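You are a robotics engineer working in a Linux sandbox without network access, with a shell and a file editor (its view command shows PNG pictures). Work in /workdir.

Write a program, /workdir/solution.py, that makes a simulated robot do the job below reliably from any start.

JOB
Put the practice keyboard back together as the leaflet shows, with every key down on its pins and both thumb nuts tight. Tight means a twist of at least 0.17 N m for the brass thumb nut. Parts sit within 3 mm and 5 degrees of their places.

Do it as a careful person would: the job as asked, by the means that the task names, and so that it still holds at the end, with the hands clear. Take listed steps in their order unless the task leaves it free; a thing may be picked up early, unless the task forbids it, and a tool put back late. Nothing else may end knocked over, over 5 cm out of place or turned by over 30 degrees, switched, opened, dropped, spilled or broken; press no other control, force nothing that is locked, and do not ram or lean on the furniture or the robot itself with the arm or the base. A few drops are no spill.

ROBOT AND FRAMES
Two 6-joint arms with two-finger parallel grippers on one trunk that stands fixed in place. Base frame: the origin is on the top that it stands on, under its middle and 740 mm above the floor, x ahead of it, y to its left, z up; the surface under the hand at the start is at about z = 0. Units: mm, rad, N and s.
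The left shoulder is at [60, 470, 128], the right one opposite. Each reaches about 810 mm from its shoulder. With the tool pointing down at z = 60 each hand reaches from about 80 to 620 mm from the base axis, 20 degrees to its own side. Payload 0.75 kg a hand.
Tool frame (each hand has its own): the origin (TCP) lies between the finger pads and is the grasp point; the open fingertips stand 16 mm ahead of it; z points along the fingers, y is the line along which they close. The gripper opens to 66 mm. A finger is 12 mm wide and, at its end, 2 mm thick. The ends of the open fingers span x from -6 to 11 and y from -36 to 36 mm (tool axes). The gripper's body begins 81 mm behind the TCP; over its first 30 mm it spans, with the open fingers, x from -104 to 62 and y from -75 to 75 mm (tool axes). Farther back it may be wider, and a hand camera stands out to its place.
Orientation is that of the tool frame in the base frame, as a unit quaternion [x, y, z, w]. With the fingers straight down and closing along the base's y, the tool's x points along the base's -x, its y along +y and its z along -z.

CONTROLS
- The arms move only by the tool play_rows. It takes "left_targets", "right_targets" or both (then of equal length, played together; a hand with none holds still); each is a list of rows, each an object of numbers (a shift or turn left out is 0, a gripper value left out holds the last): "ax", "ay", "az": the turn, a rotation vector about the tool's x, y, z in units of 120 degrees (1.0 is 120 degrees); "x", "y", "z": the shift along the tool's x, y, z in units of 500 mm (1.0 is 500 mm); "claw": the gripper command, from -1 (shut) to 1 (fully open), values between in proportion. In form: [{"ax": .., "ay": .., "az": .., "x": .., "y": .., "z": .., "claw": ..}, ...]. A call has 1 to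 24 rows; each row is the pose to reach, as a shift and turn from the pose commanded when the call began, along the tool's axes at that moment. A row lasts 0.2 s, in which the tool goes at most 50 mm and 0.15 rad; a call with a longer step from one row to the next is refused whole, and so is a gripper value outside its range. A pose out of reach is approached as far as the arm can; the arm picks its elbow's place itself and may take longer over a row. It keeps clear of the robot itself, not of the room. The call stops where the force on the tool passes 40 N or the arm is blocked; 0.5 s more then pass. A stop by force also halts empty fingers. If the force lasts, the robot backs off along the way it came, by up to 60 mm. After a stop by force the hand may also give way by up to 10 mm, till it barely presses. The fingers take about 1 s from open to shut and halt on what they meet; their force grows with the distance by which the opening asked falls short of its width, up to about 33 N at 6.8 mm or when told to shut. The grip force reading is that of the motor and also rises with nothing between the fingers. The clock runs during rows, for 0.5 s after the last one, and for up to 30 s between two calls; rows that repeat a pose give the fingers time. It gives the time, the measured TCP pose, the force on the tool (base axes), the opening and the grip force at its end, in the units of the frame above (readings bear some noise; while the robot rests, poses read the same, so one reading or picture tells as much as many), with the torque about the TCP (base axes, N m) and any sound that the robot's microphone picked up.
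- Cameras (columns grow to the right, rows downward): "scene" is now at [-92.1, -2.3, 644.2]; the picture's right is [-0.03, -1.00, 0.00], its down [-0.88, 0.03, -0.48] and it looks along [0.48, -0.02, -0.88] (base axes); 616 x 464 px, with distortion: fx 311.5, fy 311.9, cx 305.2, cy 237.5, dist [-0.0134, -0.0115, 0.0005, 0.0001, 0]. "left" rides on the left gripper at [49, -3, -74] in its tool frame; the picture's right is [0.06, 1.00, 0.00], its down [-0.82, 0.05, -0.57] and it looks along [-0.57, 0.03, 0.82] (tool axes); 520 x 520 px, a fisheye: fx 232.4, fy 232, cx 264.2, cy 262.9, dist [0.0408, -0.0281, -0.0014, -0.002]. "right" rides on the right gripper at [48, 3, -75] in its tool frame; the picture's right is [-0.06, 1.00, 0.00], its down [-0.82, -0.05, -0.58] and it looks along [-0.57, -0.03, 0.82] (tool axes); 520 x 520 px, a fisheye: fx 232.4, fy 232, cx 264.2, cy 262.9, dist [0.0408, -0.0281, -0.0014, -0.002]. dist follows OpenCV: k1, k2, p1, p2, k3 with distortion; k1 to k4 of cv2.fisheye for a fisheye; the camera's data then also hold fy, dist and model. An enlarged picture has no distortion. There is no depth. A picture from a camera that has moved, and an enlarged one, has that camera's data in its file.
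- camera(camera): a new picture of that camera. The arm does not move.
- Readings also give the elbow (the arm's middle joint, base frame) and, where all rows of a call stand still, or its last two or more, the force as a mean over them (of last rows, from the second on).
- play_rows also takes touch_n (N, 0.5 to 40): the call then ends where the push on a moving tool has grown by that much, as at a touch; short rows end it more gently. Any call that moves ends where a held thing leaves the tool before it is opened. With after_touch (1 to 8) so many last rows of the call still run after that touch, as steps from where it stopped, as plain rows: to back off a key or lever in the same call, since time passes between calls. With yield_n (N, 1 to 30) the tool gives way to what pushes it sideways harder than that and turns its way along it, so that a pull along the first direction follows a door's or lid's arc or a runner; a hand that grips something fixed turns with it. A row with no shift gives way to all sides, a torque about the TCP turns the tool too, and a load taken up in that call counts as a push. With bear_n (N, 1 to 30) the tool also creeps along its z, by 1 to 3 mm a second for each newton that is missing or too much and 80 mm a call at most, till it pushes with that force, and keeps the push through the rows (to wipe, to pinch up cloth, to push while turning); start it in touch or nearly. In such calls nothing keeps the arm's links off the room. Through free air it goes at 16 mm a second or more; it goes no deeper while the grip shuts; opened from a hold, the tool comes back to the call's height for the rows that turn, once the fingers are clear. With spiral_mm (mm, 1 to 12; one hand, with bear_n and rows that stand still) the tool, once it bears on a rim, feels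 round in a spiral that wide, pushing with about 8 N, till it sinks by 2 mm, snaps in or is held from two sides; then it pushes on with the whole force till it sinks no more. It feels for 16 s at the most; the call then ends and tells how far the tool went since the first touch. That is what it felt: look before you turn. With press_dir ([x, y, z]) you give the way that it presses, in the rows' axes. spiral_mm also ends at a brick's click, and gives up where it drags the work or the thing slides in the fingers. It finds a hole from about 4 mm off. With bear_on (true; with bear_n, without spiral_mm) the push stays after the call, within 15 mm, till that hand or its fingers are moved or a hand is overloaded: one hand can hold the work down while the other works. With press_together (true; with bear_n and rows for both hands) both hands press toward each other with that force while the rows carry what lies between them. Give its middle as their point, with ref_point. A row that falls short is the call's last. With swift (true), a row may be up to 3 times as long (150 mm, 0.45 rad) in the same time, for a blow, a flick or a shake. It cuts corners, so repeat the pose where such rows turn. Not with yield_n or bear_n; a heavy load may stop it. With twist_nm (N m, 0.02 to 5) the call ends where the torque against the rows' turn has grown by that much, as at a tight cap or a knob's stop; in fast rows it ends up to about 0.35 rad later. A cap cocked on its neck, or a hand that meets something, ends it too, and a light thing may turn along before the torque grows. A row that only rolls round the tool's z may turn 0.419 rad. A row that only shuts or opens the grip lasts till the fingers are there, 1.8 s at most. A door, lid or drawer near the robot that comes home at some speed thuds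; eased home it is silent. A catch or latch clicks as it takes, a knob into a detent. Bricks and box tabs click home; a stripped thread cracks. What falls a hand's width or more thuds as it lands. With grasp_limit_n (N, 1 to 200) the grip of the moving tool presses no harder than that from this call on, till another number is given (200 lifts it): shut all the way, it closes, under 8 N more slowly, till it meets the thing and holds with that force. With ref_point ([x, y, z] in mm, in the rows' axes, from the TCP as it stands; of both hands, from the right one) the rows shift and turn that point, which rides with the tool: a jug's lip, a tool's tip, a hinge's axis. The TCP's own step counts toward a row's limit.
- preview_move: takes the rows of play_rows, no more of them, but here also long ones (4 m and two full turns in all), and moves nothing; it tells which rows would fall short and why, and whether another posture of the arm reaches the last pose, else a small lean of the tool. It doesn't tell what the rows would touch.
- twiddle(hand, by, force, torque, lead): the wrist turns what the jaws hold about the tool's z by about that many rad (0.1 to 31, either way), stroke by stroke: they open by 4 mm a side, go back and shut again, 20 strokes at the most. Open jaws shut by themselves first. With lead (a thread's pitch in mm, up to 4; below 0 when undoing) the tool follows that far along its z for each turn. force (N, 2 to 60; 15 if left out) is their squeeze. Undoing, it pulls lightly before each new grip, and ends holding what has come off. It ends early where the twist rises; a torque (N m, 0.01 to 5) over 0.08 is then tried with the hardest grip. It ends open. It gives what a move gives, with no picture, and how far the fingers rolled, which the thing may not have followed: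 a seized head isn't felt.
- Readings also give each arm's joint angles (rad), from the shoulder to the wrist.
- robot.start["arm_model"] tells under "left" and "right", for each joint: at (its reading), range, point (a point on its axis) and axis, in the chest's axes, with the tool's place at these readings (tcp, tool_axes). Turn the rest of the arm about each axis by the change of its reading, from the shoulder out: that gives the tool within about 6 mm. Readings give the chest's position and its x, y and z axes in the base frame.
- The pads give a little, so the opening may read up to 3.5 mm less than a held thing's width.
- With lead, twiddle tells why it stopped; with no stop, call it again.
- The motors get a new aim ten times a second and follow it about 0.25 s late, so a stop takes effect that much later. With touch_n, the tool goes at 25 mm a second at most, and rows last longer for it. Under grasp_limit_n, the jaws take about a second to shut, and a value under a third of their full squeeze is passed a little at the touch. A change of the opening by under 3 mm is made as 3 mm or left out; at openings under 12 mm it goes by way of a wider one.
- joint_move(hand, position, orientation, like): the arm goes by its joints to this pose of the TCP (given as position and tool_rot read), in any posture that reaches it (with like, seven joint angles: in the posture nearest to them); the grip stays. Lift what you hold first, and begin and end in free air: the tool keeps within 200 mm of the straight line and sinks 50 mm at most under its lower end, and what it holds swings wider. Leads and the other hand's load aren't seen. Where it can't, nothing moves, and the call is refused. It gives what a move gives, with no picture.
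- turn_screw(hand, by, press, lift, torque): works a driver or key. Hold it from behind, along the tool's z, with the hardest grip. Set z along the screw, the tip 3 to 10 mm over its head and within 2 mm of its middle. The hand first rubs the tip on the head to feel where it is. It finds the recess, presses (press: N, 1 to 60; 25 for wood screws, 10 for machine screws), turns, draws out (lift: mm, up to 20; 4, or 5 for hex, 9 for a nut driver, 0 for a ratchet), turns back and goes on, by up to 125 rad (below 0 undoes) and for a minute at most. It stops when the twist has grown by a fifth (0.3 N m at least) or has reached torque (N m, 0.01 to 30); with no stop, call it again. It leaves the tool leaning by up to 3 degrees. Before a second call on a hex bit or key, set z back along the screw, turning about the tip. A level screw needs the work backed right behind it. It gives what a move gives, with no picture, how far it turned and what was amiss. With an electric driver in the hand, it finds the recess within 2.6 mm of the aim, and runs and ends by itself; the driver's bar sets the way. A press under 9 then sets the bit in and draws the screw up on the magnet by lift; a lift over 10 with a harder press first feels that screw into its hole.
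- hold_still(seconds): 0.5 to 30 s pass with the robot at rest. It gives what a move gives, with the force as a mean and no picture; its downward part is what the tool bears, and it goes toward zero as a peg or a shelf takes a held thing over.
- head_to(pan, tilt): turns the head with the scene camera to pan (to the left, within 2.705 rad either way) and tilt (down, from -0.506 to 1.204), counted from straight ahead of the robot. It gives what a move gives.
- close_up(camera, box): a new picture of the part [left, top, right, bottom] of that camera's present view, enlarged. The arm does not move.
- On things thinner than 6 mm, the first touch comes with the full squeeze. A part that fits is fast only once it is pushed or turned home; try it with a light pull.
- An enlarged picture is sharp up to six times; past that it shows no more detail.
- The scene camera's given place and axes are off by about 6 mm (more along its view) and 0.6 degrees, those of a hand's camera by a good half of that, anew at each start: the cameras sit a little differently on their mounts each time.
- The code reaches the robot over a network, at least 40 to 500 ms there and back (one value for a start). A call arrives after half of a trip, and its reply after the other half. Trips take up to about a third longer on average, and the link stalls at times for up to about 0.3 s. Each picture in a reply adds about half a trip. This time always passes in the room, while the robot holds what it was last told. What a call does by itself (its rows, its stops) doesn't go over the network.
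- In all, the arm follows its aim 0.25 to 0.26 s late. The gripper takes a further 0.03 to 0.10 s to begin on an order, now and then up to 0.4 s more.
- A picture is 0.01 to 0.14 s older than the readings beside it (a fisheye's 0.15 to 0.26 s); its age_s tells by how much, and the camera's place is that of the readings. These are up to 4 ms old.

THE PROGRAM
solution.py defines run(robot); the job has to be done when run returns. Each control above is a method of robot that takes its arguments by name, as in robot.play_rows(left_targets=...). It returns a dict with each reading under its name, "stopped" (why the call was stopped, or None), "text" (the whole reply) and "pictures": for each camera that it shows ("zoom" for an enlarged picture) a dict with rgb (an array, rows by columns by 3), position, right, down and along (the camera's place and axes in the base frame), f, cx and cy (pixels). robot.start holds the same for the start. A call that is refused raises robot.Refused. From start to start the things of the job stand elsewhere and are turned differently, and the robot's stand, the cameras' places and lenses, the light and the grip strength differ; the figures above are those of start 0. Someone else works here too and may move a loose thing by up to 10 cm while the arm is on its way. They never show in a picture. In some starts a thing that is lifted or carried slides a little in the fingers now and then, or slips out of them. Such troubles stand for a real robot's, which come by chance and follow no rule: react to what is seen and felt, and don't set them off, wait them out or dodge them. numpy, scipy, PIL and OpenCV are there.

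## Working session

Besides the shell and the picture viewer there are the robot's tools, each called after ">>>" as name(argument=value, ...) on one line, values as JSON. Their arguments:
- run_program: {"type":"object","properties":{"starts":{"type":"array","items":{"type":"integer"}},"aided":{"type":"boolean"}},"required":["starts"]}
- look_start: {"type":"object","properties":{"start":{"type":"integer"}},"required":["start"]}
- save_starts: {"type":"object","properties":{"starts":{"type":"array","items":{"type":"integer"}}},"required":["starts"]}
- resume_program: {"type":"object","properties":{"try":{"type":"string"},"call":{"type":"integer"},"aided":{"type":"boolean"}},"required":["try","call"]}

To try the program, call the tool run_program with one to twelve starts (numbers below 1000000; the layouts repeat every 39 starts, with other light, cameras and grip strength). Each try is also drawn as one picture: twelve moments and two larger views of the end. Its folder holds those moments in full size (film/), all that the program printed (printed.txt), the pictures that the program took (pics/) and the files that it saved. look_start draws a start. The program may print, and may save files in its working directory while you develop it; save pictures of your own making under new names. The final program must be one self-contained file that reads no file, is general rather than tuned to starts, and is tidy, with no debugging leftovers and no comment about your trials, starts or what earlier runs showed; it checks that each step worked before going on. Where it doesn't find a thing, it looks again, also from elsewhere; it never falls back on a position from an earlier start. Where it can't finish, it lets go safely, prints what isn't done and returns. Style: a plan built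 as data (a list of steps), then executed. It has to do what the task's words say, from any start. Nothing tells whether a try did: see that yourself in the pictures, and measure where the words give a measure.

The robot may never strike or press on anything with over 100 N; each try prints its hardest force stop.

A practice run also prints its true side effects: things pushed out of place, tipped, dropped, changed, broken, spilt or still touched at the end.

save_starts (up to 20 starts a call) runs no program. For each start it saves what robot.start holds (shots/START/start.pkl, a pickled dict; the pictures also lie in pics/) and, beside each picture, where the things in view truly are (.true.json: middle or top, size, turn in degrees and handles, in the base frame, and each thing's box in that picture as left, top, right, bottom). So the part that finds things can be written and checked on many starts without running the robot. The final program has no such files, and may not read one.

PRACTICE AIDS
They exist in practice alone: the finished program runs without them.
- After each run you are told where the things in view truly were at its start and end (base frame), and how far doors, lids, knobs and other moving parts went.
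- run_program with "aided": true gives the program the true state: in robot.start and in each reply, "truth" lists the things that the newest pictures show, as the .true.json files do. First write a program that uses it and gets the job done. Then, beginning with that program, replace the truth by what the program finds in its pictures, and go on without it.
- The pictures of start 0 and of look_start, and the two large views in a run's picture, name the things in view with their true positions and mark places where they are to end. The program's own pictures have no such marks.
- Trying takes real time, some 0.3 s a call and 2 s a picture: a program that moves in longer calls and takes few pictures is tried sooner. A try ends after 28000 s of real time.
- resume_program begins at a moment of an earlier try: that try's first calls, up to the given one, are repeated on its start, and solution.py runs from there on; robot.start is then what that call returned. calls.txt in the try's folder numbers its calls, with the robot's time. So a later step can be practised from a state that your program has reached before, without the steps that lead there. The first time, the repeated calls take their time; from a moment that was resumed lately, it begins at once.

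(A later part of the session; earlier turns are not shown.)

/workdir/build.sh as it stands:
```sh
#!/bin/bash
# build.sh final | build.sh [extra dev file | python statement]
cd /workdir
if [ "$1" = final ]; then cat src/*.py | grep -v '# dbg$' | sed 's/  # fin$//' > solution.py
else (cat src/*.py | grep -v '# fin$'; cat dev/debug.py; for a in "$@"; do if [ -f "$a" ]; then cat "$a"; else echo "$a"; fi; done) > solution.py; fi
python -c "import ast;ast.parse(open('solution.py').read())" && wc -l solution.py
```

```bash
cd /workdir; cat src/jl_nut.py src/k_plan.py dev/nutdrop.py dev/debug.py
```

```text
# --------------------------------------------------------------- tightening

# Half a stroke in rad and the thread's pitch in mm; the twist in N m that a nut gets, and the least that will do
# where the fingers slide round it under that; the force in N with which the other hand holds the frame down.
STROKE, LEAD, FULL_TWIST, ENOUGH_TWIST, HOLD_DOWN = 2.7, 1.0, 0.28, 0.22, 6.0


def hold_frame(bench, arm):
    """Sets a hand's fingertips on the cheek at its side, so that the frame neither slides nor turns along."""

    def tool(above):
        spot = apply(bench.frame, (CHEEK_X, SIDE_Y * arm.chain.sign, BASE_TOP + CHEEK.bounds[1, 2] + above))
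        return arm.pointing(spot, TIP[2] + 1.5, 22, arm.chain.sign * STROKE)

    bench.travel(arm, tool(40))
    bench.sight_frame(bench.look(arm))
    arm.grip(0)
    for above in (22, 12, 5):
        arm.glide(tool(above))
    arm.glide(tool(0), press=HOLD_DOWN)
    if apart(arm.pose(), tool(0))[0] > 6:
        raise Trouble(f'the {arm.side} hand missed the cheek')


class Screwing:
    """Runs a nut down its stud, stroke by stroke; its height counts from the rail."""

    def __init__(self, bench, place):
        self.bench, self.place, self.nut = bench, place, bench.seated(place)
        self.arm = bench.arm_beside(place.pose[:3, 3])
        self.idle_twists, self.wanted = [0.06], FULL_TWIST

    @property
    def height(self):
        return self.nut.at[2, 3] - self.place.pose[2, 3] + THREAD

    def tool(self, above=0.0):
        """The tool's pose over the nut at the start of a stroke, as upright as the arm's reach allows."""
        head = apply(self.nut.T, NUT_HEAD) + above * Z
        for tilt in np.arange(0, 20, 0.5):
            T = self.arm.pointing(head, TIP[2] - 2, tilt, self.arm.chain.sign * STROKE)
            if self.arm.room(T) > 0.3:
                return T
        raise Trouble(f'the {self.place.name} is out of reach')

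    def look(self):
        view = self.bench.look(self.arm)
        self.bench.sight_frame(view, without=self.nut)
        if self.bench.sight([view] + self.bench.glance(self.nut), self.nut, spread((0.7, 0.7, 1.5), 0.5)) < 0.3:
            raise Trouble(f'the {self.place.name} is not made out on its stud')
        self.nut.at = shifted(self.place.pose, (self.height - THREAD) * Z)
        log(' NUT %.2f' % self.height, step_between(self.tool(), self.arm.pose()) * [1, 1, 1, 57.3, 57.3, 57.3], self.bench.frame[:3, 3])  # dbg

    def come_down(self):
        self.bench.travel(self.arm, self.tool(45))
        self.arm.grip(NUT_WIDTH + 14)
        self.arm.glide(self.tool(30))
        self.look()
        self.arm.glide(self.tool(18))
        self.arm.glide(self.tool(9))

    def grip(self, squash):
        """Takes the nut, with the fingers at its head and the hand on its axis; they shut by squash mm more than it allows."""
        for attempt in range(4):
            off = apply(inv(self.arm.pose()), self.tool()[:3, 3])
            if np.all(np.abs(off) < np.array([1.2, 2.0, 2.5]) * (2 if attempt == 3 else 1)):
                break
            if attempt == 3 or np.linalg.norm(off[:2]) > 7:
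                raise Trouble(f"the hand doesn't get to the {self.place.name}")
            if off[2] < 4:
                self.arm.glide(self.tool(5))
            self.arm.glide(self.tool())
        self.arm.grip(NUT_WIDTH - squash)
        self.check_grip()
        self.arm.bear_down(3 if self.height > THREAD - 1.2 else 0)

    def check_grip(self):
        if self.arm.squeeze < 3 or self.arm.gap < NUT_WIDTH - 4.5:
            raise Trouble(f'the fingers lost the {self.place.name}')

    def release(self):
        self.arm.bear_down(0)
        self.arm.grip(NUT_WIDTH + 11)

    def pull_up(self):
        """Turns on in small steps with the hardest grip, as long as the nut resists; tells whether it got tight."""
        self.arm.grip(0)
        twists, friction = [0.0], np.median(self.idle_twists)
        while self.arm.rolled < STROKE + 0.05 and len(twists) < 20:
            self.arm.roll(0.02, 0.03)
            self.check_grip()
            twists.append(self.arm.twist - friction)
            log('  pull %.3f %.2f' % (self.arm.rolled, twists[-1]), self.arm.gap)  # dbg
            if sum(twists[-3:]) / 3 > self.wanted:
                return True
            if len(twists) > 4 and np.mean(twists[-2:]) < 0.08:
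                break
        if max(twists) > ENOUGH_TWIST:
            self.wanted = max(self.wanted - 0.02, ENOUGH_TWIST)
        return False

    def stroke(self, careful):
        """One stroke, slow, firm and shorter if the nut may come to sit; tells whether it got tight."""
        self.grip(6 if careful else 3.5)
        stopped = self.arm.roll(STROKE - 0.35 * careful - self.arm.rolled, 0.12 if careful else 0.4, twist_nm=0.12)
        log('  stroke', stopped, '%.2f' % self.arm.rolled, self.arm.twist, self.arm.gap, self.arm.squeeze, self.arm.reply[self.arm.side + '_ft_force'])  # dbg
        self.check_grip()
        if stopped:
            self.arm.other.bear_down(HOLD_DOWN)
        log('  helper', self.arm.other.pose()[:3, 3], self.arm.reply[self.arm.other.side + '_ft_force'])  # dbg
        return (stopped or self.arm.twist > 0.19) and self.pull_up()

    def run_down(self):
        """Strokes till the nut is tight; one that binds while still high is backed off."""
        least = self.height
        for _ in range(16):
            tight = self.stroke(careful=least < 2.4)
            run = LEAD * (self.arm.rolled + STROKE) / (2 * np.pi)
            if tight and self.height - run > 2.5:
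                self.arm.roll(-STROKE - self.arm.rolled, 0.2)
                tight, run = False, 0.0
            self.release()
            self.nut.at = shifted(self.nut.at, -min(run, self.height) * Z)
            if tight:
                return
            self.arm.roll(-STROKE - self.arm.rolled, 0.4)
            self.idle_twists.append(-self.arm.twist)
            self.look()
            least = min(least - run, self.height)
        raise Trouble(f"the {self.place.name} doesn't get tight")


def tighten(bench, place):
    work = Screwing(bench, place)
    helper = work.arm.other
    hold_frame(bench, helper)
    work.come_down()
    work.run_down()
    work.arm.grip(OPEN)
    work.arm.glide(shifted(backed(work.arm.pose(), 25), 8 * unit(work.arm.chain.shoulder - work.nut.middle)))
    helper.glide(shifted(helper.pose(), 35 * Z))
    helper.grip(OPEN)
    work.look()
    if work.height > 2:
        raise Trouble(f'the {place.name} is not down on the rail')


# ----------------------------------------------------------------- the plan

Step = namedtuple('Step', 'what action arguments')

PLAN = [Step('finding the frame and the parts', survey, ()),
        *(Step(f'calibrating the {side} arm', calibrate, (side,)) for side in ('left', 'right')),
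        Step('looking for parts that were not seen', look_for, ()),
        *(Step(f'seating the {place.name}', fit_part, (place,)) for place in PLACES),
        *(Step(f'tightening the {place.name}', tighten, (place,)) for place in NUT_PLACES)]
ATTEMPTS = 10


def worked(what, action, *arguments):
    """Runs an action, and tells whether it went well; if not, it prints why."""
    try:
        action(*arguments)
    except Exception as trouble:
        print(f'{what}: {trouble}')
        log('TROUBLE', what, repr(trouble), '' if isinstance(trouble, Trouble) else traceback.format_exc())  # dbg
        return False
    return True


def carry_out(bench, step):
    for attempt in range(ATTEMPTS):
        dump(bench, step)  # dbg
        log('==', step.what, 't', max(arm.reply['t'] for arm in bench.arms), 'call', bench.robot.n)  # dbg
        if worked(step.what, step.action, bench, *step.arguments):
            return True
        worked('looking again', recover, bench, attempt % 2 == 1)
    return False


def clear_hands(bench):
    for part in bench.parts:
        if part.holder:
            set_down(bench, part)
    for arm in bench.arms:
        bench.park(arm)


def run(robot):
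    robot = Counted(robot)  # dbg
    bench = Bench(robot) if not RESUME else resumed(robot)  # dbg
    bench = Bench(robot)  # fin
    for index, step in enumerate(PLAN):
        if skip(bench, step):  # dbg
            continue  # dbg
        if not carry_out(bench, step):
            print('Not done:', '; '.join(left.what for left in PLAN[index:]))
            break
    else:
        print('The keyboard is together and both thumb nuts are tight.')
    any(worked('clearing the hands', clear_hands, bench) for _ in range(3))
_left, _rng2 = [7], np.random.default_rng(int(time.time()) % 1000)
def _fit(bench, place):
    while _left[0]:
        part = fetch(bench, place); _left[0] -= 1
        arm = part.holder
        bench.sight([bench.look(arm)], part, spread(0.5, 0.5))
        while True:
            spot = apply(bench.frame, (_rng2.uniform(-130, 30), arm.chain.sign * _rng2.uniform(200, 330), _rng2.uniform(45, 90)))
            T = arm.pointing(spot, 12, _rng2.uniform(20, 50), _rng2.uniform(-2.5, 2.5), _rng2.uniform(-90, 90))
            if strain(arm, [T]) < 3 and clearance(apply(T, OPEN_SKIN), bench.world(part)) > 20: break
        bench.travel(arm, T); log('DROP', spot); arm.grip(50); part.lose()
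    fit_part(bench, place)
PLAN[21] = PLAN[21]._replace(action=_fit)


import pickle, time, os, traceback
np.set_printoptions(precision=2, suppress=True, linewidth=220)
_LOG = open('log.txt', 'w'); _T0 = time.time(); _N = [0]
def log(*a):
    print('%4.0f' % (time.time() - _T0), *a, file=_LOG); _LOG.flush()
def keep(name, view, world):
    _N[0] += 1
    shapes = {id(v): k for k, v in globals().items() if isinstance(v, Shape)}
    shapes.update({id(v): f'WHITE_KEYS[{i}]' for i, v in enumerate(WHITE_KEYS)}); shapes.update({id(v): f'FINGERS[{i}]' for i, v in FINGERS.items()})
    d = {k: v for k, v in view.__dict__.items() if k not in ('log', 'rgb', 'grippers')}
    d['png'] = cv2.imencode('.png', view.rgb)[1]
    pickle.dump((d, [(shapes[id(s)], T) for s, T in world], [(shapes[id(s)], T) for s, T in view.grippers]), open('k%03d_%s.pkl' % (_N[0], name), 'wb'))
    log('    [k%03d]' % _N[0])

RESUME = None
ONLY = None
class Counted:
    def __init__(self, robot): self._r, self.n = robot, 0
    def __getattr__(self, name):
        f = getattr(self._r, name)
        if not callable(f) or name == 'Refused': return f
        def g(**k):
            self.n += 1
            return f(**k)
        return g
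def _named():
    d = {k: v for k, v in globals().items() if isinstance(v, (Shape, Kind))}
    for n in ('WHITE_KEYS', 'KEYS', 'PLACES'): d.update({f'{n}[{i}]': v for i, v in enumerate(globals()[n])})
    return d
_AT = [0]
def skip(bench, step):
    i = [s is step for s in PLAN].index(True)
    return i < _AT[0] or (ONLY and i not in ONLY)
def dump(bench, step):
    i = [s is step for s in PLAN].index(True)
    names = {id(v): k for k, v in _named().items()}; names[id(bench.robot)] = 'robot'
    names.update({id(c): c.__name__ for c in (Bench, Arm, Part, Chain, View)})
    class P(pickle.Pickler):
        def persistent_id(self, o): return names.get(id(o))
    for a in bench.arms: a.reply = {k: v for k, v in a.reply.items() if k.startswith(('left', 'right')) or k in ('t', 'stopped', 'text')}
    if bench.head is not None: bench.head.rgb = bench.head.log = None
    held = [p.views for p in bench.parts]
    for p in bench.parts: p.views = []
    with open('state_%02d_call%d.pkl' % (i, bench.robot.n), 'wb') as f: P(f).dump(bench)
    for p, v in zip(bench.parts, held): p.views = v
def load_state(path, robot):
    class U(pickle.Unpickler):
        def persistent_load(self, k): return robot if k == 'robot' else eval(k)
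    return U(open(path, 'rb')).load()
def resumed(robot):
    import glob
    run, step, *call = RESUME
    fs = sorted(glob.glob('/workdir/runs/%s/state_%02d_call*.pkl' % (run, step)), key=lambda f: int(f.split('call')[-1][:-4]))
    f = next((f for f in fs if call and f.endswith('call%d.pkl' % call[0])), fs[0])
    _AT[0], robot.n = step, int(f.split('call')[-1][:-4])
    bench = load_state(f, robot)
    bench.__dict__.setdefault('gazes', list(GAZES))
    for p in bench.parts: p.__dict__.setdefault('views', [])
    bench.arms[0].other, bench.arms[1].other = bench.arms[::-1]
    for a in bench.arms: a.__dict__.setdefault('mishaps', [])
    if call and call[0] != robot.n:
        robot.n = call[0]
        for a in bench.arms:
            a._read(robot.start); a.aim = a._command(a.q); a.lag_doubt += np.diag([0.006, 0]) ** 2
    return bench
```

```bash
cd /workdir; ls runs | tail -20; ls runs/035_start211/state_2* ; ./build.sh dev/nutdrop.py "RESUME=('035_start211',21,834)"; cat nutlog
```

```text
037_start346
037_start349
037_start352
037_start353
037_start375
038_start346
039_start317
040_start317
041_start390
041_start394
041_start398
041_start399
041_start401
041_start407
041_start409
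041_start416
041_start418
041_start425
041_start426
041_start428
runs/035_start211/state_20_call747.pkl
runs/035_start211/state_21_call789.pkl
runs/035_start211/state_21_call812.pkl
runs/035_start211/state_21_call834.pkl
runs/035_start211/state_21_call842.pkl
runs/035_start211/state_21_call862.pkl
runs/035_start211/state_21_call877.pkl
runs/035_start211/state_21_call892.pkl
runs/035_start211/state_21_call912.pkl
2578 solution.py
#!/bin/bash
python - "$@" <<'P'
import sys,re
for run in sys.argv[1:]:
    print('#####',run);out=''
    on=False
    for l in open(f'/workdir/runs/{run}/log.txt'):
        w=l.split()
        if 'found thumb' in l: print(' '.join(w))
        if '==' in l: on='nut' in l
        if not on or len(w)<2: continue
        t=re.sub(r'\s+',' ',l.strip())
        if w[1]=='==': out+='\n'+t+'\n  '
        elif w[1]=='TROUBLE': out+='\n  '+t[:130]
        elif w[1]=='seen' or w[1]=='SEATED': out+=w[1][:2]+t[t.index('['):].replace('[ ','[')+' '
        elif w[1]=='NUT': out+='\n  h'+w[2]+' '+re.sub(r'(\.\d)\d',r'\1',t[t.index('['):])+' '
        elif w[1]=='stroke': out+=t[t.index('stroke')+6:].replace('False','-')
        elif w[1]=='pull': out+=' '+w[3]
        elif w[1]=='route': out+='R'+w[5]+' '
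    print(out)
P
```

>>> resume_program(try="035_start211", call=834)

```text
start 211: the program ran to its end; ended at 3266 s after 872 calls; force stops 0; side effects: none; picture: runs/042_start211/film.png
truly, at the start (base frame, mm): red-dot piano key middle [431.0, 242.0, 22.0], turned 180.0 degrees; orange-dot piano key middle [485.0, -282.0, 22.0], turned 0.0 degrees; yellow-dot piano key middle [327.0, -282.0, 22.0], turned 0.0 degrees; green-dot piano key middle [480.0, 242.0, 22.0], turned 180.0 degrees; teal-dot piano key middle [336.0, 242.0, 22.0], turned 180.0 degrees; blue-dot piano key middle [379.0, -282.0, 22.0], turned 0.0 degrees; purple-dot piano key middle [392.0, 242.0, 22.0], turned 180.0 degrees; pink-dot piano key middle [433.0, -282.0, 22.0], turned 0.0 degrees; black piano key middle [290.0, 217.0, 24.0], turned 180.0 degrees; black piano key middle [247.0, 217.0, 24.0], turned 180.0 degrees; black piano key middle [143.0, 181.0, 22.0], turned -69.0 degrees; black piano key middle [282.0, -257.0, 24.0], turned 0.0 degrees; black piano key middle [180.0, -269.0, 24.0], turned 20.0 degrees; cheek block middle [425.0, 388.0, 25.0], turned -90.0 degrees; cheek block middle [501.0, -466.0, 24.0], turned 160.0 degrees; front slat middle [103.0, -33.0, 13.0], turned -100.0 degrees
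truly, at the end (base frame, mm): red-dot piano key middle [385.0, 62.0, 54.0], turned -90.0 degrees; orange-dot piano key middle [385.0, 37.0, 54.0], turned -90.0 degrees; yellow-dot piano key middle [385.0, 14.0, 54.0], turned -90.0 degrees; green-dot piano key middle [386.0, -9.0, 54.0], turned -90.0 degrees; teal-dot piano key middle [386.0, -33.0, 54.0], turned -90.0 degrees; blue-dot piano key middle [385.0, -56.0, 54.0], turned -90.0 degrees; purple-dot piano key middle [384.0, -80.0, 54.0], turned -90.0 degrees; pink-dot piano key middle [385.0, -103.0, 54.0], turned -90.0 degrees; black piano key middle [410.0, -71.0, 56.0], turned -90.0 degrees; black piano key middle [410.0, 52.0, 56.0], turned -90.0 degrees; black piano key middle [410.0, 23.0, 56.0], turned -90.0 degrees; black piano key middle [410.0, -18.0, 56.0], turned -90.0 degrees; black piano key middle [410.0, -45.0, 56.0], turned -90.0 degrees; cheek block middle [336.0, 86.0, 45.0], turned 90.0 degrees; cheek block middle [335.0, -128.0, 45.0], turned 90.0 degrees; front slat middle [266.0, -21.0, 41.0], turned -90.0 degrees
seating the left thumb nut: the left arm was stopped: stopped in row 8 (left hand): the held thing left the tool; the commanded pose is now the measured one
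The keyboard is together and both thumb nuts are tight.
```

```bash
cd /workdir; grep -v '\[k' runs/042_start211/log.txt | grep -E 'DROP|found|outlines|lies|TROUBLE|route|==' | cut -c1-200
```

```text
1593 == seating the left thumb nut t 1467.9 call 834
1593 route left thumb nut inf []
1593 route lift [('left', array([ 2., -1., 10.]), array([ 0.5, -0.3,  0.8]), 0)]
1625 route left thumb nut inf []
1684 found thumb nut 0.43 [268. 322.  20.] [-0.1  1.   0. ]
1684 route left thumb nut inf []
1684 route lift [('left', array([-0., -3.,  7.]), array([-0. , -0.8, -0.5]), 0)]
1701   outlines [0.99 0.97]
1701   lies 1.031 [0.97 0.26 0.  ] 1.001 [-0.98 -0.17  0.  ] 0.978 [-0.48 -0.4   0.78] 0.970 [-0.71 -0.71  0.  ]
1708   outlines [0.99 0.97 0.94]
1708   lies 1.015 [0.97 0.26 0.  ] 0.973 [-0.97 -0.26  0.  ] 0.944 [0.64 0.77 0.  ] 0.939 [-0.64 -0.77  0.  ]
1724 route left thumb nut inf []
1786 found thumb nut 0.59 [244. 337.  15.] [-0.  0.  1.]
1786 route left thumb nut 0.0 [('left', array([0., 0., 5.]), array([ 0.,  0., -1.]), 0)]
1804   outlines [0.99 0.99]
1804   lies 1.041 [ 0.  0. -1.] 1.049 [0. 0. 1.] 1.018 [ 0.31 -0.55  0.78] 1.004 [-0.31 -0.55  0.78]
1810   outlines [0.99 0.99 0.99]
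1810   lies 1.038 [ 0.  0. -1.] 1.047 [0. 0. 1.] 1.010 [ 0.31 -0.55  0.78] 1.006 [-0.48  0.4   0.78]
1826 route left thumb nut 0.0 [('left', array([-1.,  1.,  5.]), array([-0.,  0., -1.]), 0)]
1835 DROP [334.36 247.23  47.9 ]
1864 found thumb nut 0.59 [337. 240.  15.] [-0.  0.  1.]
1865 route left thumb nut 0.0 [('left', array([0., 0., 5.]), array([ 0.,  0., -1.]), 0)]
1884   outlines [0.99 0.99]
1884   lies 1.056 [0. 0. 1.] 1.038 [ 0.  0. -1.] 1.028 [-0.4   0.48  0.78] 1.024 [ 0.27 -0.57  0.78]
1891   outlines [0.99 0.99 0.98]
1891   lies 1.051 [0. 0. 1.] 1.032 [ 0.  0. -1.] 1.017 [-0.4   0.48  0.78] 1.014 [ 0.22 -0.59  0.78]
1906 TROUBLE seating the left thumb nut Trouble('the left arm was stopped: stopped in row 8 (left hand): the held thing left the tool; the commanded pose is now the measured one') 
1936 found thumb nut 0.57 [335. 242.  16.] [-0.01 -0.    1.  ]
1936 == seating the left thumb nut t 1692.5 call 944
1937 route left thumb nut 0.0 [('left', array([0., 0., 5.]), array([ 0.,  0., -1.]), 0)]
1955   outlines [0.99 0.99]
1955   lies 1.044 [ 0.  0. -1.] 1.049 [0. 0. 1.] 1.018 [-0.4   0.48  0.78] 1.015 [-0.48 -0.4   0.78]
1962   outlines [0.99 0.99 0.99]
1962   lies 1.040 [ 0.  0. -1.] 1.047 [0. 0. 1.] 1.012 [-0.44  0.44  0.78] 1.013 [-0.52 -0.36  0.78]
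1978 route left thumb nut 0.0 [('left', array([-0., -0.,  5.]), array([-0., -0., -1.]), 0)]
1991 DROP [271.96 217.11  72.44]
2020 found thumb nut 0.46 [265. 162.  20.] [-0.1  1.   0. ]
2020 route left thumb nut inf []
2020 route lift [('left', array([-0., -3.,  7.]), array([-0. , -0.8, -0.5]), 7)]
2038   outlines [0.99 0.98]
2038   lies 1.030 [ 0.87 -0.5   0.  ] 0.990 [-0.91  0.42  0.  ] 0.946 [1.   0.09 0.  ] 0.942 [-0.98 -0.17  0.  ]
2051   outlines [0.98 0.98 0.96]
2051   lies 1.022 [ 0.91 -0.42  0.  ] 0.975 [-0.87  0.5   0.  ] 0.931 [-1.   -0.09  0.  ] 0.932 [0.98 0.17 0.  ]
2075 route left thumb nut inf []
2146 found thumb nut 0.59 [418. 340.  15.] [-0. -0.  1.]
2146 route left thumb nut 0.0 [('left', array([0., 0., 5.]), array([ 0.,  0., -1.]), 0)]
2165   outlines [0.99 0.99]
2165   lies 1.046 [ 0.  0. -1.] 1.052 [0. 0. 1.] 1.018 [-0.55 -0.31  0.78] 1.018 [-0.52  0.36  0.78]
2171   outlines [0.99 0.99 0.99]
2171   lies 1.037 [ 0.  0. -1.] 1.052 [0. 0. 1.] 1.012 [-0.44 -0.44  0.78] 1.013 [-0.55  0.31  0.78]
2185 route left thumb nut 0.0 [('left', array([-1., -1.,  5.]), array([-0., -0., -1.]), 0)]
2197 DROP [370.78 229.69  48.92]
2228 found thumb nut 0.46 [362. 193.  15.] [-0.  0. -1.]
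2228 route left thumb nut inf []
2228 route lift [('left', array([ 2., -1., 10.]), array([ 0.5, -0.3,  0.8]), 0)]
2251   outlines [0.99 0.99]
2251   lies 1.049 [ 0.  0. -1.] 1.029 [0. 0. 1.] 1.020 [ 0.22 -0.59  0.78] 1.016 [-0.59 -0.22  0.78]
2257   outlines [0.99 0.99 0.98]
2257   lies 1.047 [ 0.  0. -1.] 1.022 [0. 0. 1.] 1.005 [ 0.22 -0.59  0.78] 0.995 [-0.57 -0.27  0.78]
2273 route left thumb nut inf []
2334 found thumb nut 0.50 [368. 341.  19.] [ 0.1  1.  -0. ]
2335 route left thumb nut inf []
2335 route lift [('left', array([-0., -3.,  7.]), array([-0. , -0.8, -0.5]), 0)]
2352   outlines [0.99 0.98]
2353   lies 1.040 [-0.94 -0.34  0.  ] 1.006 [0.97 0.26 0.  ] 0.965 [0.64 0.77 0.  ] 0.968 [-0.57 -0.82  0.  ]
2353 route left thumb nut inf []
2353 route lift [('left', array([-0., -3.,  7.]), array([-0. , -0.8, -0.5]), 0)]
2357   outlines [0.99 0.97 0.97]
2357   lies 1.030 [-0.94 -0.34  0.  ] 0.996 [0.91 0.42 0.  ] 0.956 [ 0.98 -0.17  0.  ] 0.960 [-0.57 -0.82  0.  ]
2364   outlines [0.99 0.97 0.97 0.95]
2364   lies 1.026 [-0.94 -0.34  0.  ] 0.978 [0.97 0.26 0.  ] 0.941 [0.64 0.77 0.  ] 0.939 [-0.97  0.26  0.  ]
2379 route left thumb nut inf []
2440 found thumb nut 0.61 [420. 340.  15.] [-0. -0.  1.]
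2440 route left thumb nut 0.0 [('left', array([0., 0., 5.]), array([ 0.,  0., -1.]), 0)]
2457   outlines [0.99 0.99]
2457   lies 1.048 [ 0.  0. -1.] 1.053 [0. 0. 1.] 1.022 [-0.55 -0.31  0.78] 1.014 [-0.55  0.31  0.78]
2463   outlines [0.99 0.99 0.99]
2463   lies 1.040 [ 0.  0. -1.] 1.051 [0. 0. 1.] 1.018 [-0.48 -0.4   0.78] 1.009 [-0.55  0.31  0.78]
2479 route left thumb nut 0.0 [('left', array([ 0., -0.,  5.]), array([-0., -0., -1.]), 0)]
2493 DROP [409.25 208.99  87.89]
2525 found thumb nut 0.44 [439. 238.  16.] [ 0.  0. -1.]
2525 route left thumb nut inf []
2526 route lift [('left', array([ 0.,  2., 10.]), array([0. , 0.5, 0.8]), 0)]
2544   outlines [0.99 0.98]
2544   lies 1.048 [ 0.  0. -1.] 1.028 [-0.57 -0.27  0.78] 1.029 [0. 0. 1.] 1.019 [ 0.27 -0.57  0.78]
2551   outlines [0.99 0.98 0.98]
2551   lies 1.049 [ 0.  0. -1.] 1.025 [0. 0. 1.] 1.010 [-0.52 -0.36  0.78] 1.007 [ 0.16 -0.61  0.78]
2566 route left thumb nut inf []
2630 found thumb nut 0.45 [327. 339.  19.] [-0.1  1.   0. ]
2630 route left thumb nut inf []
2630 route lift [('left', array([-0., -3.,  7.]), array([-0. , -0.8, -0.5]), 0)]
2648   outlines [0.99 0.97]
2648   lies 1.036 [1. 0. 0.] 1.004 [-1.  0.  0.] 0.975 [-0.52 -0.36  0.78] 0.963 [-0.82 -0.57  0.  ]
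2654   outlines [0.99 0.97 0.95]
2654   lies 1.012 [ 1.   -0.09  0.  ] 0.977 [-1.  0.  0.] 0.947 [0.87 0.5  0.  ] 0.936 [-0.82 -0.57  0.  ]
2665 route left thumb nut inf []
2726 found thumb nut 0.61 [420. 339.  15.] [-0. -0.  1.]
2726 route left thumb nut 0.0 [('left', array([0., 0., 5.]), array([ 0.,  0., -1.]), 0)]
2744   outlines [0.99 0.99]
2744   lies 1.046 [ 0.  0. -1.] 1.059 [0. 0. 1.] 1.028 [-0.55 -0.31  0.78] 1.015 [-0.55  0.31  0.78]
2751   outlines [0.99 0.99 0.98]
2751   lies 1.038 [ 0.  0. -1.] 1.051 [0. 0. 1.] 1.016 [-0.55 -0.31  0.78] 1.010 [ 0.27 -0.57  0.78]
2766 route left thumb nut 0.0 [('left', array([-0., -0.,  6.]), array([-0.,  0., -1.]), 0)]
2771 DROP [334.64 192.92  60.98]
2800 found thumb nut 0.42 [371. 193.  20.] [-0.1  1.  -0. ]
2801 route left thumb nut inf []
2801 route lift [('left', array([-0., -4.,  9.]), array([-0., -1., -0.]), 0)]
2819   outlines [0.99 0.96]
2820   lies 1.025 [ 0.34 -0.94  0.  ] 0.953 [-0.5   0.87  0.  ] 0.932 [ 0.82 -0.57  0.  ] 0.924 [0.09 1.   0.  ]
2826   outlines [0.99 0.96 0.98]
2826   lies 1.028 [ 0.34 -0.94  0.  ] 0.966 [-0.34  0.94  0.  ] 0.938 [ 0.82 -0.57  0.  ] 0.924 [-0.82  0.57  0.  ]
2842 route left thumb nut inf []
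2900 found thumb nut 0.45 [421. 340.  20.] [-0.1  1.   0. ]
2900 route left thumb nut inf []
2900 route lift [('left', array([-0., -3.,  7.]), array([-0. , -0.8, -0.5]), 0)]
2919   outlines [0.99 0.98]
2919   lies 1.034 [ 0.09 -1.    0.  ] 0.987 [-0.09  1.    0.  ] 0.950 [-0.5  -0.87  0.  ] 0.944 [0.5  0.87 0.  ]
2925   outlines [0.99 0.97 0.96]
2926   lies 1.024 [-0. -1.  0.] 0.964 [-0.09  1.    0.  ] 0.924 [0.5  0.87 0.  ] 0.926 [-0.57 -0.82  0.  ]
2937 route left thumb nut inf []
3012 found thumb nut 0.59 [418. 340.  15.] [-0. -0.  1.]
3012 route left thumb nut 0.0 [('left', array([0., 0., 5.]), array([ 0.,  0., -1.]), 0)]
3031   outlines [0.99 0.45]
3058 found thumb nut 0.60 [346. 334.  15.] [-0.01 -0.    1.  ]
3058 route left thumb nut 0.0 [('left', array([0., 0., 5.]), array([ 0.,  0., -1.]), 0)]
3076   outlines [0.99 0.99]
3076   lies 1.046 [ 0.  0. -1.] 1.052 [0. 0. 1.] 1.012 [-0.48  0.4   0.78] 1.007 [-0.55 -0.31  0.78]
3083   outlines [0.99 0.99 0.99]
3083   lies 1.039 [ 0.  0. -1.] 1.051 [0. 0. 1.] 1.011 [-0.48  0.4   0.78] 1.012 [-0.36 -0.52  0.78]
3099 route left thumb nut 0.0 [('left', array([-0., -0.,  6.]), array([-0., -0., -1.]), 0)]
3112 DROP [366.33 241.85  79.16]
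3143 found thumb nut 0.45 [370. 286.  15.] [-0. -0. -1.]
3143 route left thumb nut inf []
3144 route lift [('left', array([ 2.,  0., 10.]), array([0.5, 0. , 0.8]), 0)]
3165   outlines [0.99 0.99]
3165   lies 1.045 [ 0.  0. -1.] 1.026 [0. 0. 1.] 1.016 [-0.57 -0.27  0.78] 1.009 [ 0.22 -0.59  0.78]
3172   outlines [0.99 0.99 0.98]
3172   lies 1.045 [ 0.  0. -1.] 1.019 [0. 0. 1.] 0.994 [ 0.36 -0.52  0.78] 0.995 [-0.57 -0.27  0.78]
3186 route left thumb nut inf []
3254 found thumb nut 0.45 [328. 340.  20.] [-0.1  1.   0. ]
3254 route left thumb nut inf []
3254 route lift [('left', array([-0., -3.,  7.]), array([-0. , -0.8, -0.5]), 0)]
3272   outlines [0.99 0.97]
3272   lies 1.029 [ 1.   -0.09  0.  ] 1.005 [-1.  0.  0.] 0.963 [0.87 0.5  0.  ] 0.972 [-0.52 -0.36  0.78]
3278   outlines [0.99 0.97 0.94]
3279   lies 1.019 [1. 0. 0.] 0.978 [-1.  0.  0.] 0.941 [0.82 0.57 0.  ] 0.934 [-0.82 -0.57  0.  ]
3290 route left thumb nut inf []
3352 found thumb nut 0.59 [418. 338.  16.] [-0. -0.  1.]
3352 route left thumb nut 0.0 [('left', array([0., 0., 5.]), array([ 0.,  0., -1.]), 0)]
3371   outlines [0.99 0.99]
3371   lies 1.044 [ 0.  0. -1.] 1.060 [0. 0. 1.] 1.031 [-0.55 -0.31  0.78] 1.018 [-0.55  0.31  0.78]
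3377   outlines [0.99 0.99 0.98]
3377   lies 1.036 [ 0.  0. -1.] 1.054 [0. 0. 1.] 1.014 [-0.61 -0.16  0.78] 1.015 [ 0.27 -0.57  0.78]
3394 route left thumb nut 0.0 [('left', array([-1., -0.,  6.]), array([ 0.,  0., -1.]), 0)]
3407 DROP [291.17 261.96  89.48]
3439 found thumb nut 0.46 [384. 268.  19.] [-0.1  1.   0. ]
3439 route left thumb nut inf []
3439 route lift [('left', array([-0., -3.,  6.]), array([-0. , -0.7, -0.7]), 0)]
3460   outlines [0.99 0.99]
3460   lies 1.042 [-0.94 -0.34  0.  ] 1.049 [0.94 0.34 0.  ] 1.010 [-0.26 -0.97  0.  ] 1.011 [0.34 0.94 0.  ]
3466   outlines [0.99 0.99 0.99]
3466   lies 1.041 [-0.94 -0.34  0.  ] 1.049 [0.94 0.34 0.  ] 1.009 [-0.26 -0.97  0.  ] 1.011 [0.34 0.94 0.  ]
3479 route left thumb nut inf []
3542 found thumb nut 0.61 [420. 340.  15.] [-0. -0.  1.]
3542 route left thumb nut 0.0 [('left', array([0., 0., 5.]), array([ 0.,  0., -1.]), 0)]
3562   outlines [0.99 0.99]
3562   lies 1.047 [ 0.  0. -1.] 1.058 [0. 0. 1.] 1.033 [-0.55 -0.31  0.78] 1.015 [-0.55  0.31  0.78]
3568   outlines [0.99 0.99 0.98]
3568   lies 1.039 [ 0.  0. -1.] 1.053 [0. 0. 1.] 1.021 [-0.55 -0.31  0.78] 1.010 [ 0.36 -0.52  0.78]
3583 route left thumb nut 0.0 [('left', array([0., 0., 6.]), array([-0.,  0., -1.]), 0)]
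3634 == seating the right thumb nut t 2853.5 call 1469
3634 route right thumb nut 0.0 [('right', array([0., 0., 5.]), array([ 0.,  0., -1.]), 0)]
3668 route right thumb nut 0.0 [('right', array([-0., -0.,  5.]), array([-0., -0., -1.]), 0)]
3734 == tightening the left thumb nut t 2913.2 call 1509
4454 == tightening the right thumb nut t 3083.8 call 1608
```

```bash
cd /workdir; ./build.sh final; cp -r src src_v9; cp solution.py solution_final_043.py; grep -nE '\blog\(|dbg|keep\(|dump\(|open\(|pickle|traceback|RESUME|truth' solution.py; awk 'length>130' solution.py | wc -l; python -m pyflakes solution.py 2>&1 | head; grep -n '#' solution.py | cut -c1-170
```

```text
2455 solution.py
115:        self.log = np.log(cv2.GaussianBlur(self.rgb.astype(np.float32), (0, 0), 0.7) + 14)
349:    return depth, body, solid, np.log(colour + 14)
542:DARK, DIM = np.log(70), np.log(155)
855:    return (np.log(np.array([PAINT[name] for name in names]) * np.reshape(light, (-1, 1)) + 14) @ TONES).astype(np.float32)
894:            self.plain = likeness(self.tones, (np.log(around + 14.0) @ TONES).astype(np.float32), 0.8)
0
python3.13: No module named pyflakes
18:# ---------------------------------------------------------------- geometry
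171:# ------------------------------------------------------------ solid models
352:# --------------------------------------------------------------- the parts
353:# The frame's origin lies on the table under the middle of the balance pin row; its x runs from the
354:# key fronts to the key tails and its y toward the low notes.  A key's origin is the lower end of its
355:# balance hole, any other part's the middle of its underside; x runs along each part.
456:# Where a part belongs in the frame; the points of its underside that meet its pins, dowels, slots or studs, and how
457:# high above its place they do so; how far off it may then be, in mm, and how hard it may be pushed, in N.  A nut's
458:# place is where its thread begins.
481:# -------------------------------------------------------------- the gripper
482:# In the tool frame.  A finger's origin lies on the tool's axis when the fingers are shut.
539:# ------------------------------------------------------------ edge fitting
576:        # Where dark wood stands before something as dark, shadows decide which side is the brighter.
580:        # What lies beyond the table may have any colour.
728:# -------------------------------------------------------------- kinematics
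813:# ------------------------------------------------------------ finding parts
820:# A way in which a part may lie: how it is turned about its length, whether on top of other parts, and how likely that is.
1043:# The rims of a nut's head and collar about its middle, and the turns in which it may lie.
1095:# ----------------------------------------------------------------- the arms
1098:# For each joint: how far it trails its command and how much that scatters, in rad, and its stiffness in N mm per rad.
1102:# How far in mm and degrees a rough move may end from its goal before its command is doubted, and before it has failed.
1286:# ---------------------------------------------------------------- the bench
1368:    # ---- pictures
1468:    # ---- moving about
1517:# -------------------------------------------------------- grasps and routes
1519:# How far in degrees the tool leans about its y in a grasp; and how far it can over the table, with its camera low and high.
1523:# The tool's pose in the part's frame, the part's width between the fingers, and how little the grasp is liked.
1525:# An arm takes the part with a grasp: from the other hand, which then holds it at the meeting pose, or from where it
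1526:# lies, with the tool tilted sideways by some degrees if something stands close beside it.
1731:# ------------------------------------------------------------------- skills
1735:# Views of the frame for calibrating an arm: bearing from the frame's middle, counted from the shoulder's; the tool's
1736:# tilt and its roll joint in degrees; its distance in mm.
2067:# ------------------------------------------------------------------ seating
2069:# Sideways offsets in mm at which a part that stands on its pins is tried, from the middle outward.
2071:# How far off in mm a part may seem to be while it is on its guides, and when it sits.
2266:# --------------------------------------------------------------- tightening
2268:# Half a stroke in rad and the thread's pitch in mm; the twist in N m that a nut gets, and the least that will do
2269:# where the fingers slide round it under that; the force in N with which the other hand holds the frame down.
2409:# ----------------------------------------------------------------- the plan
```

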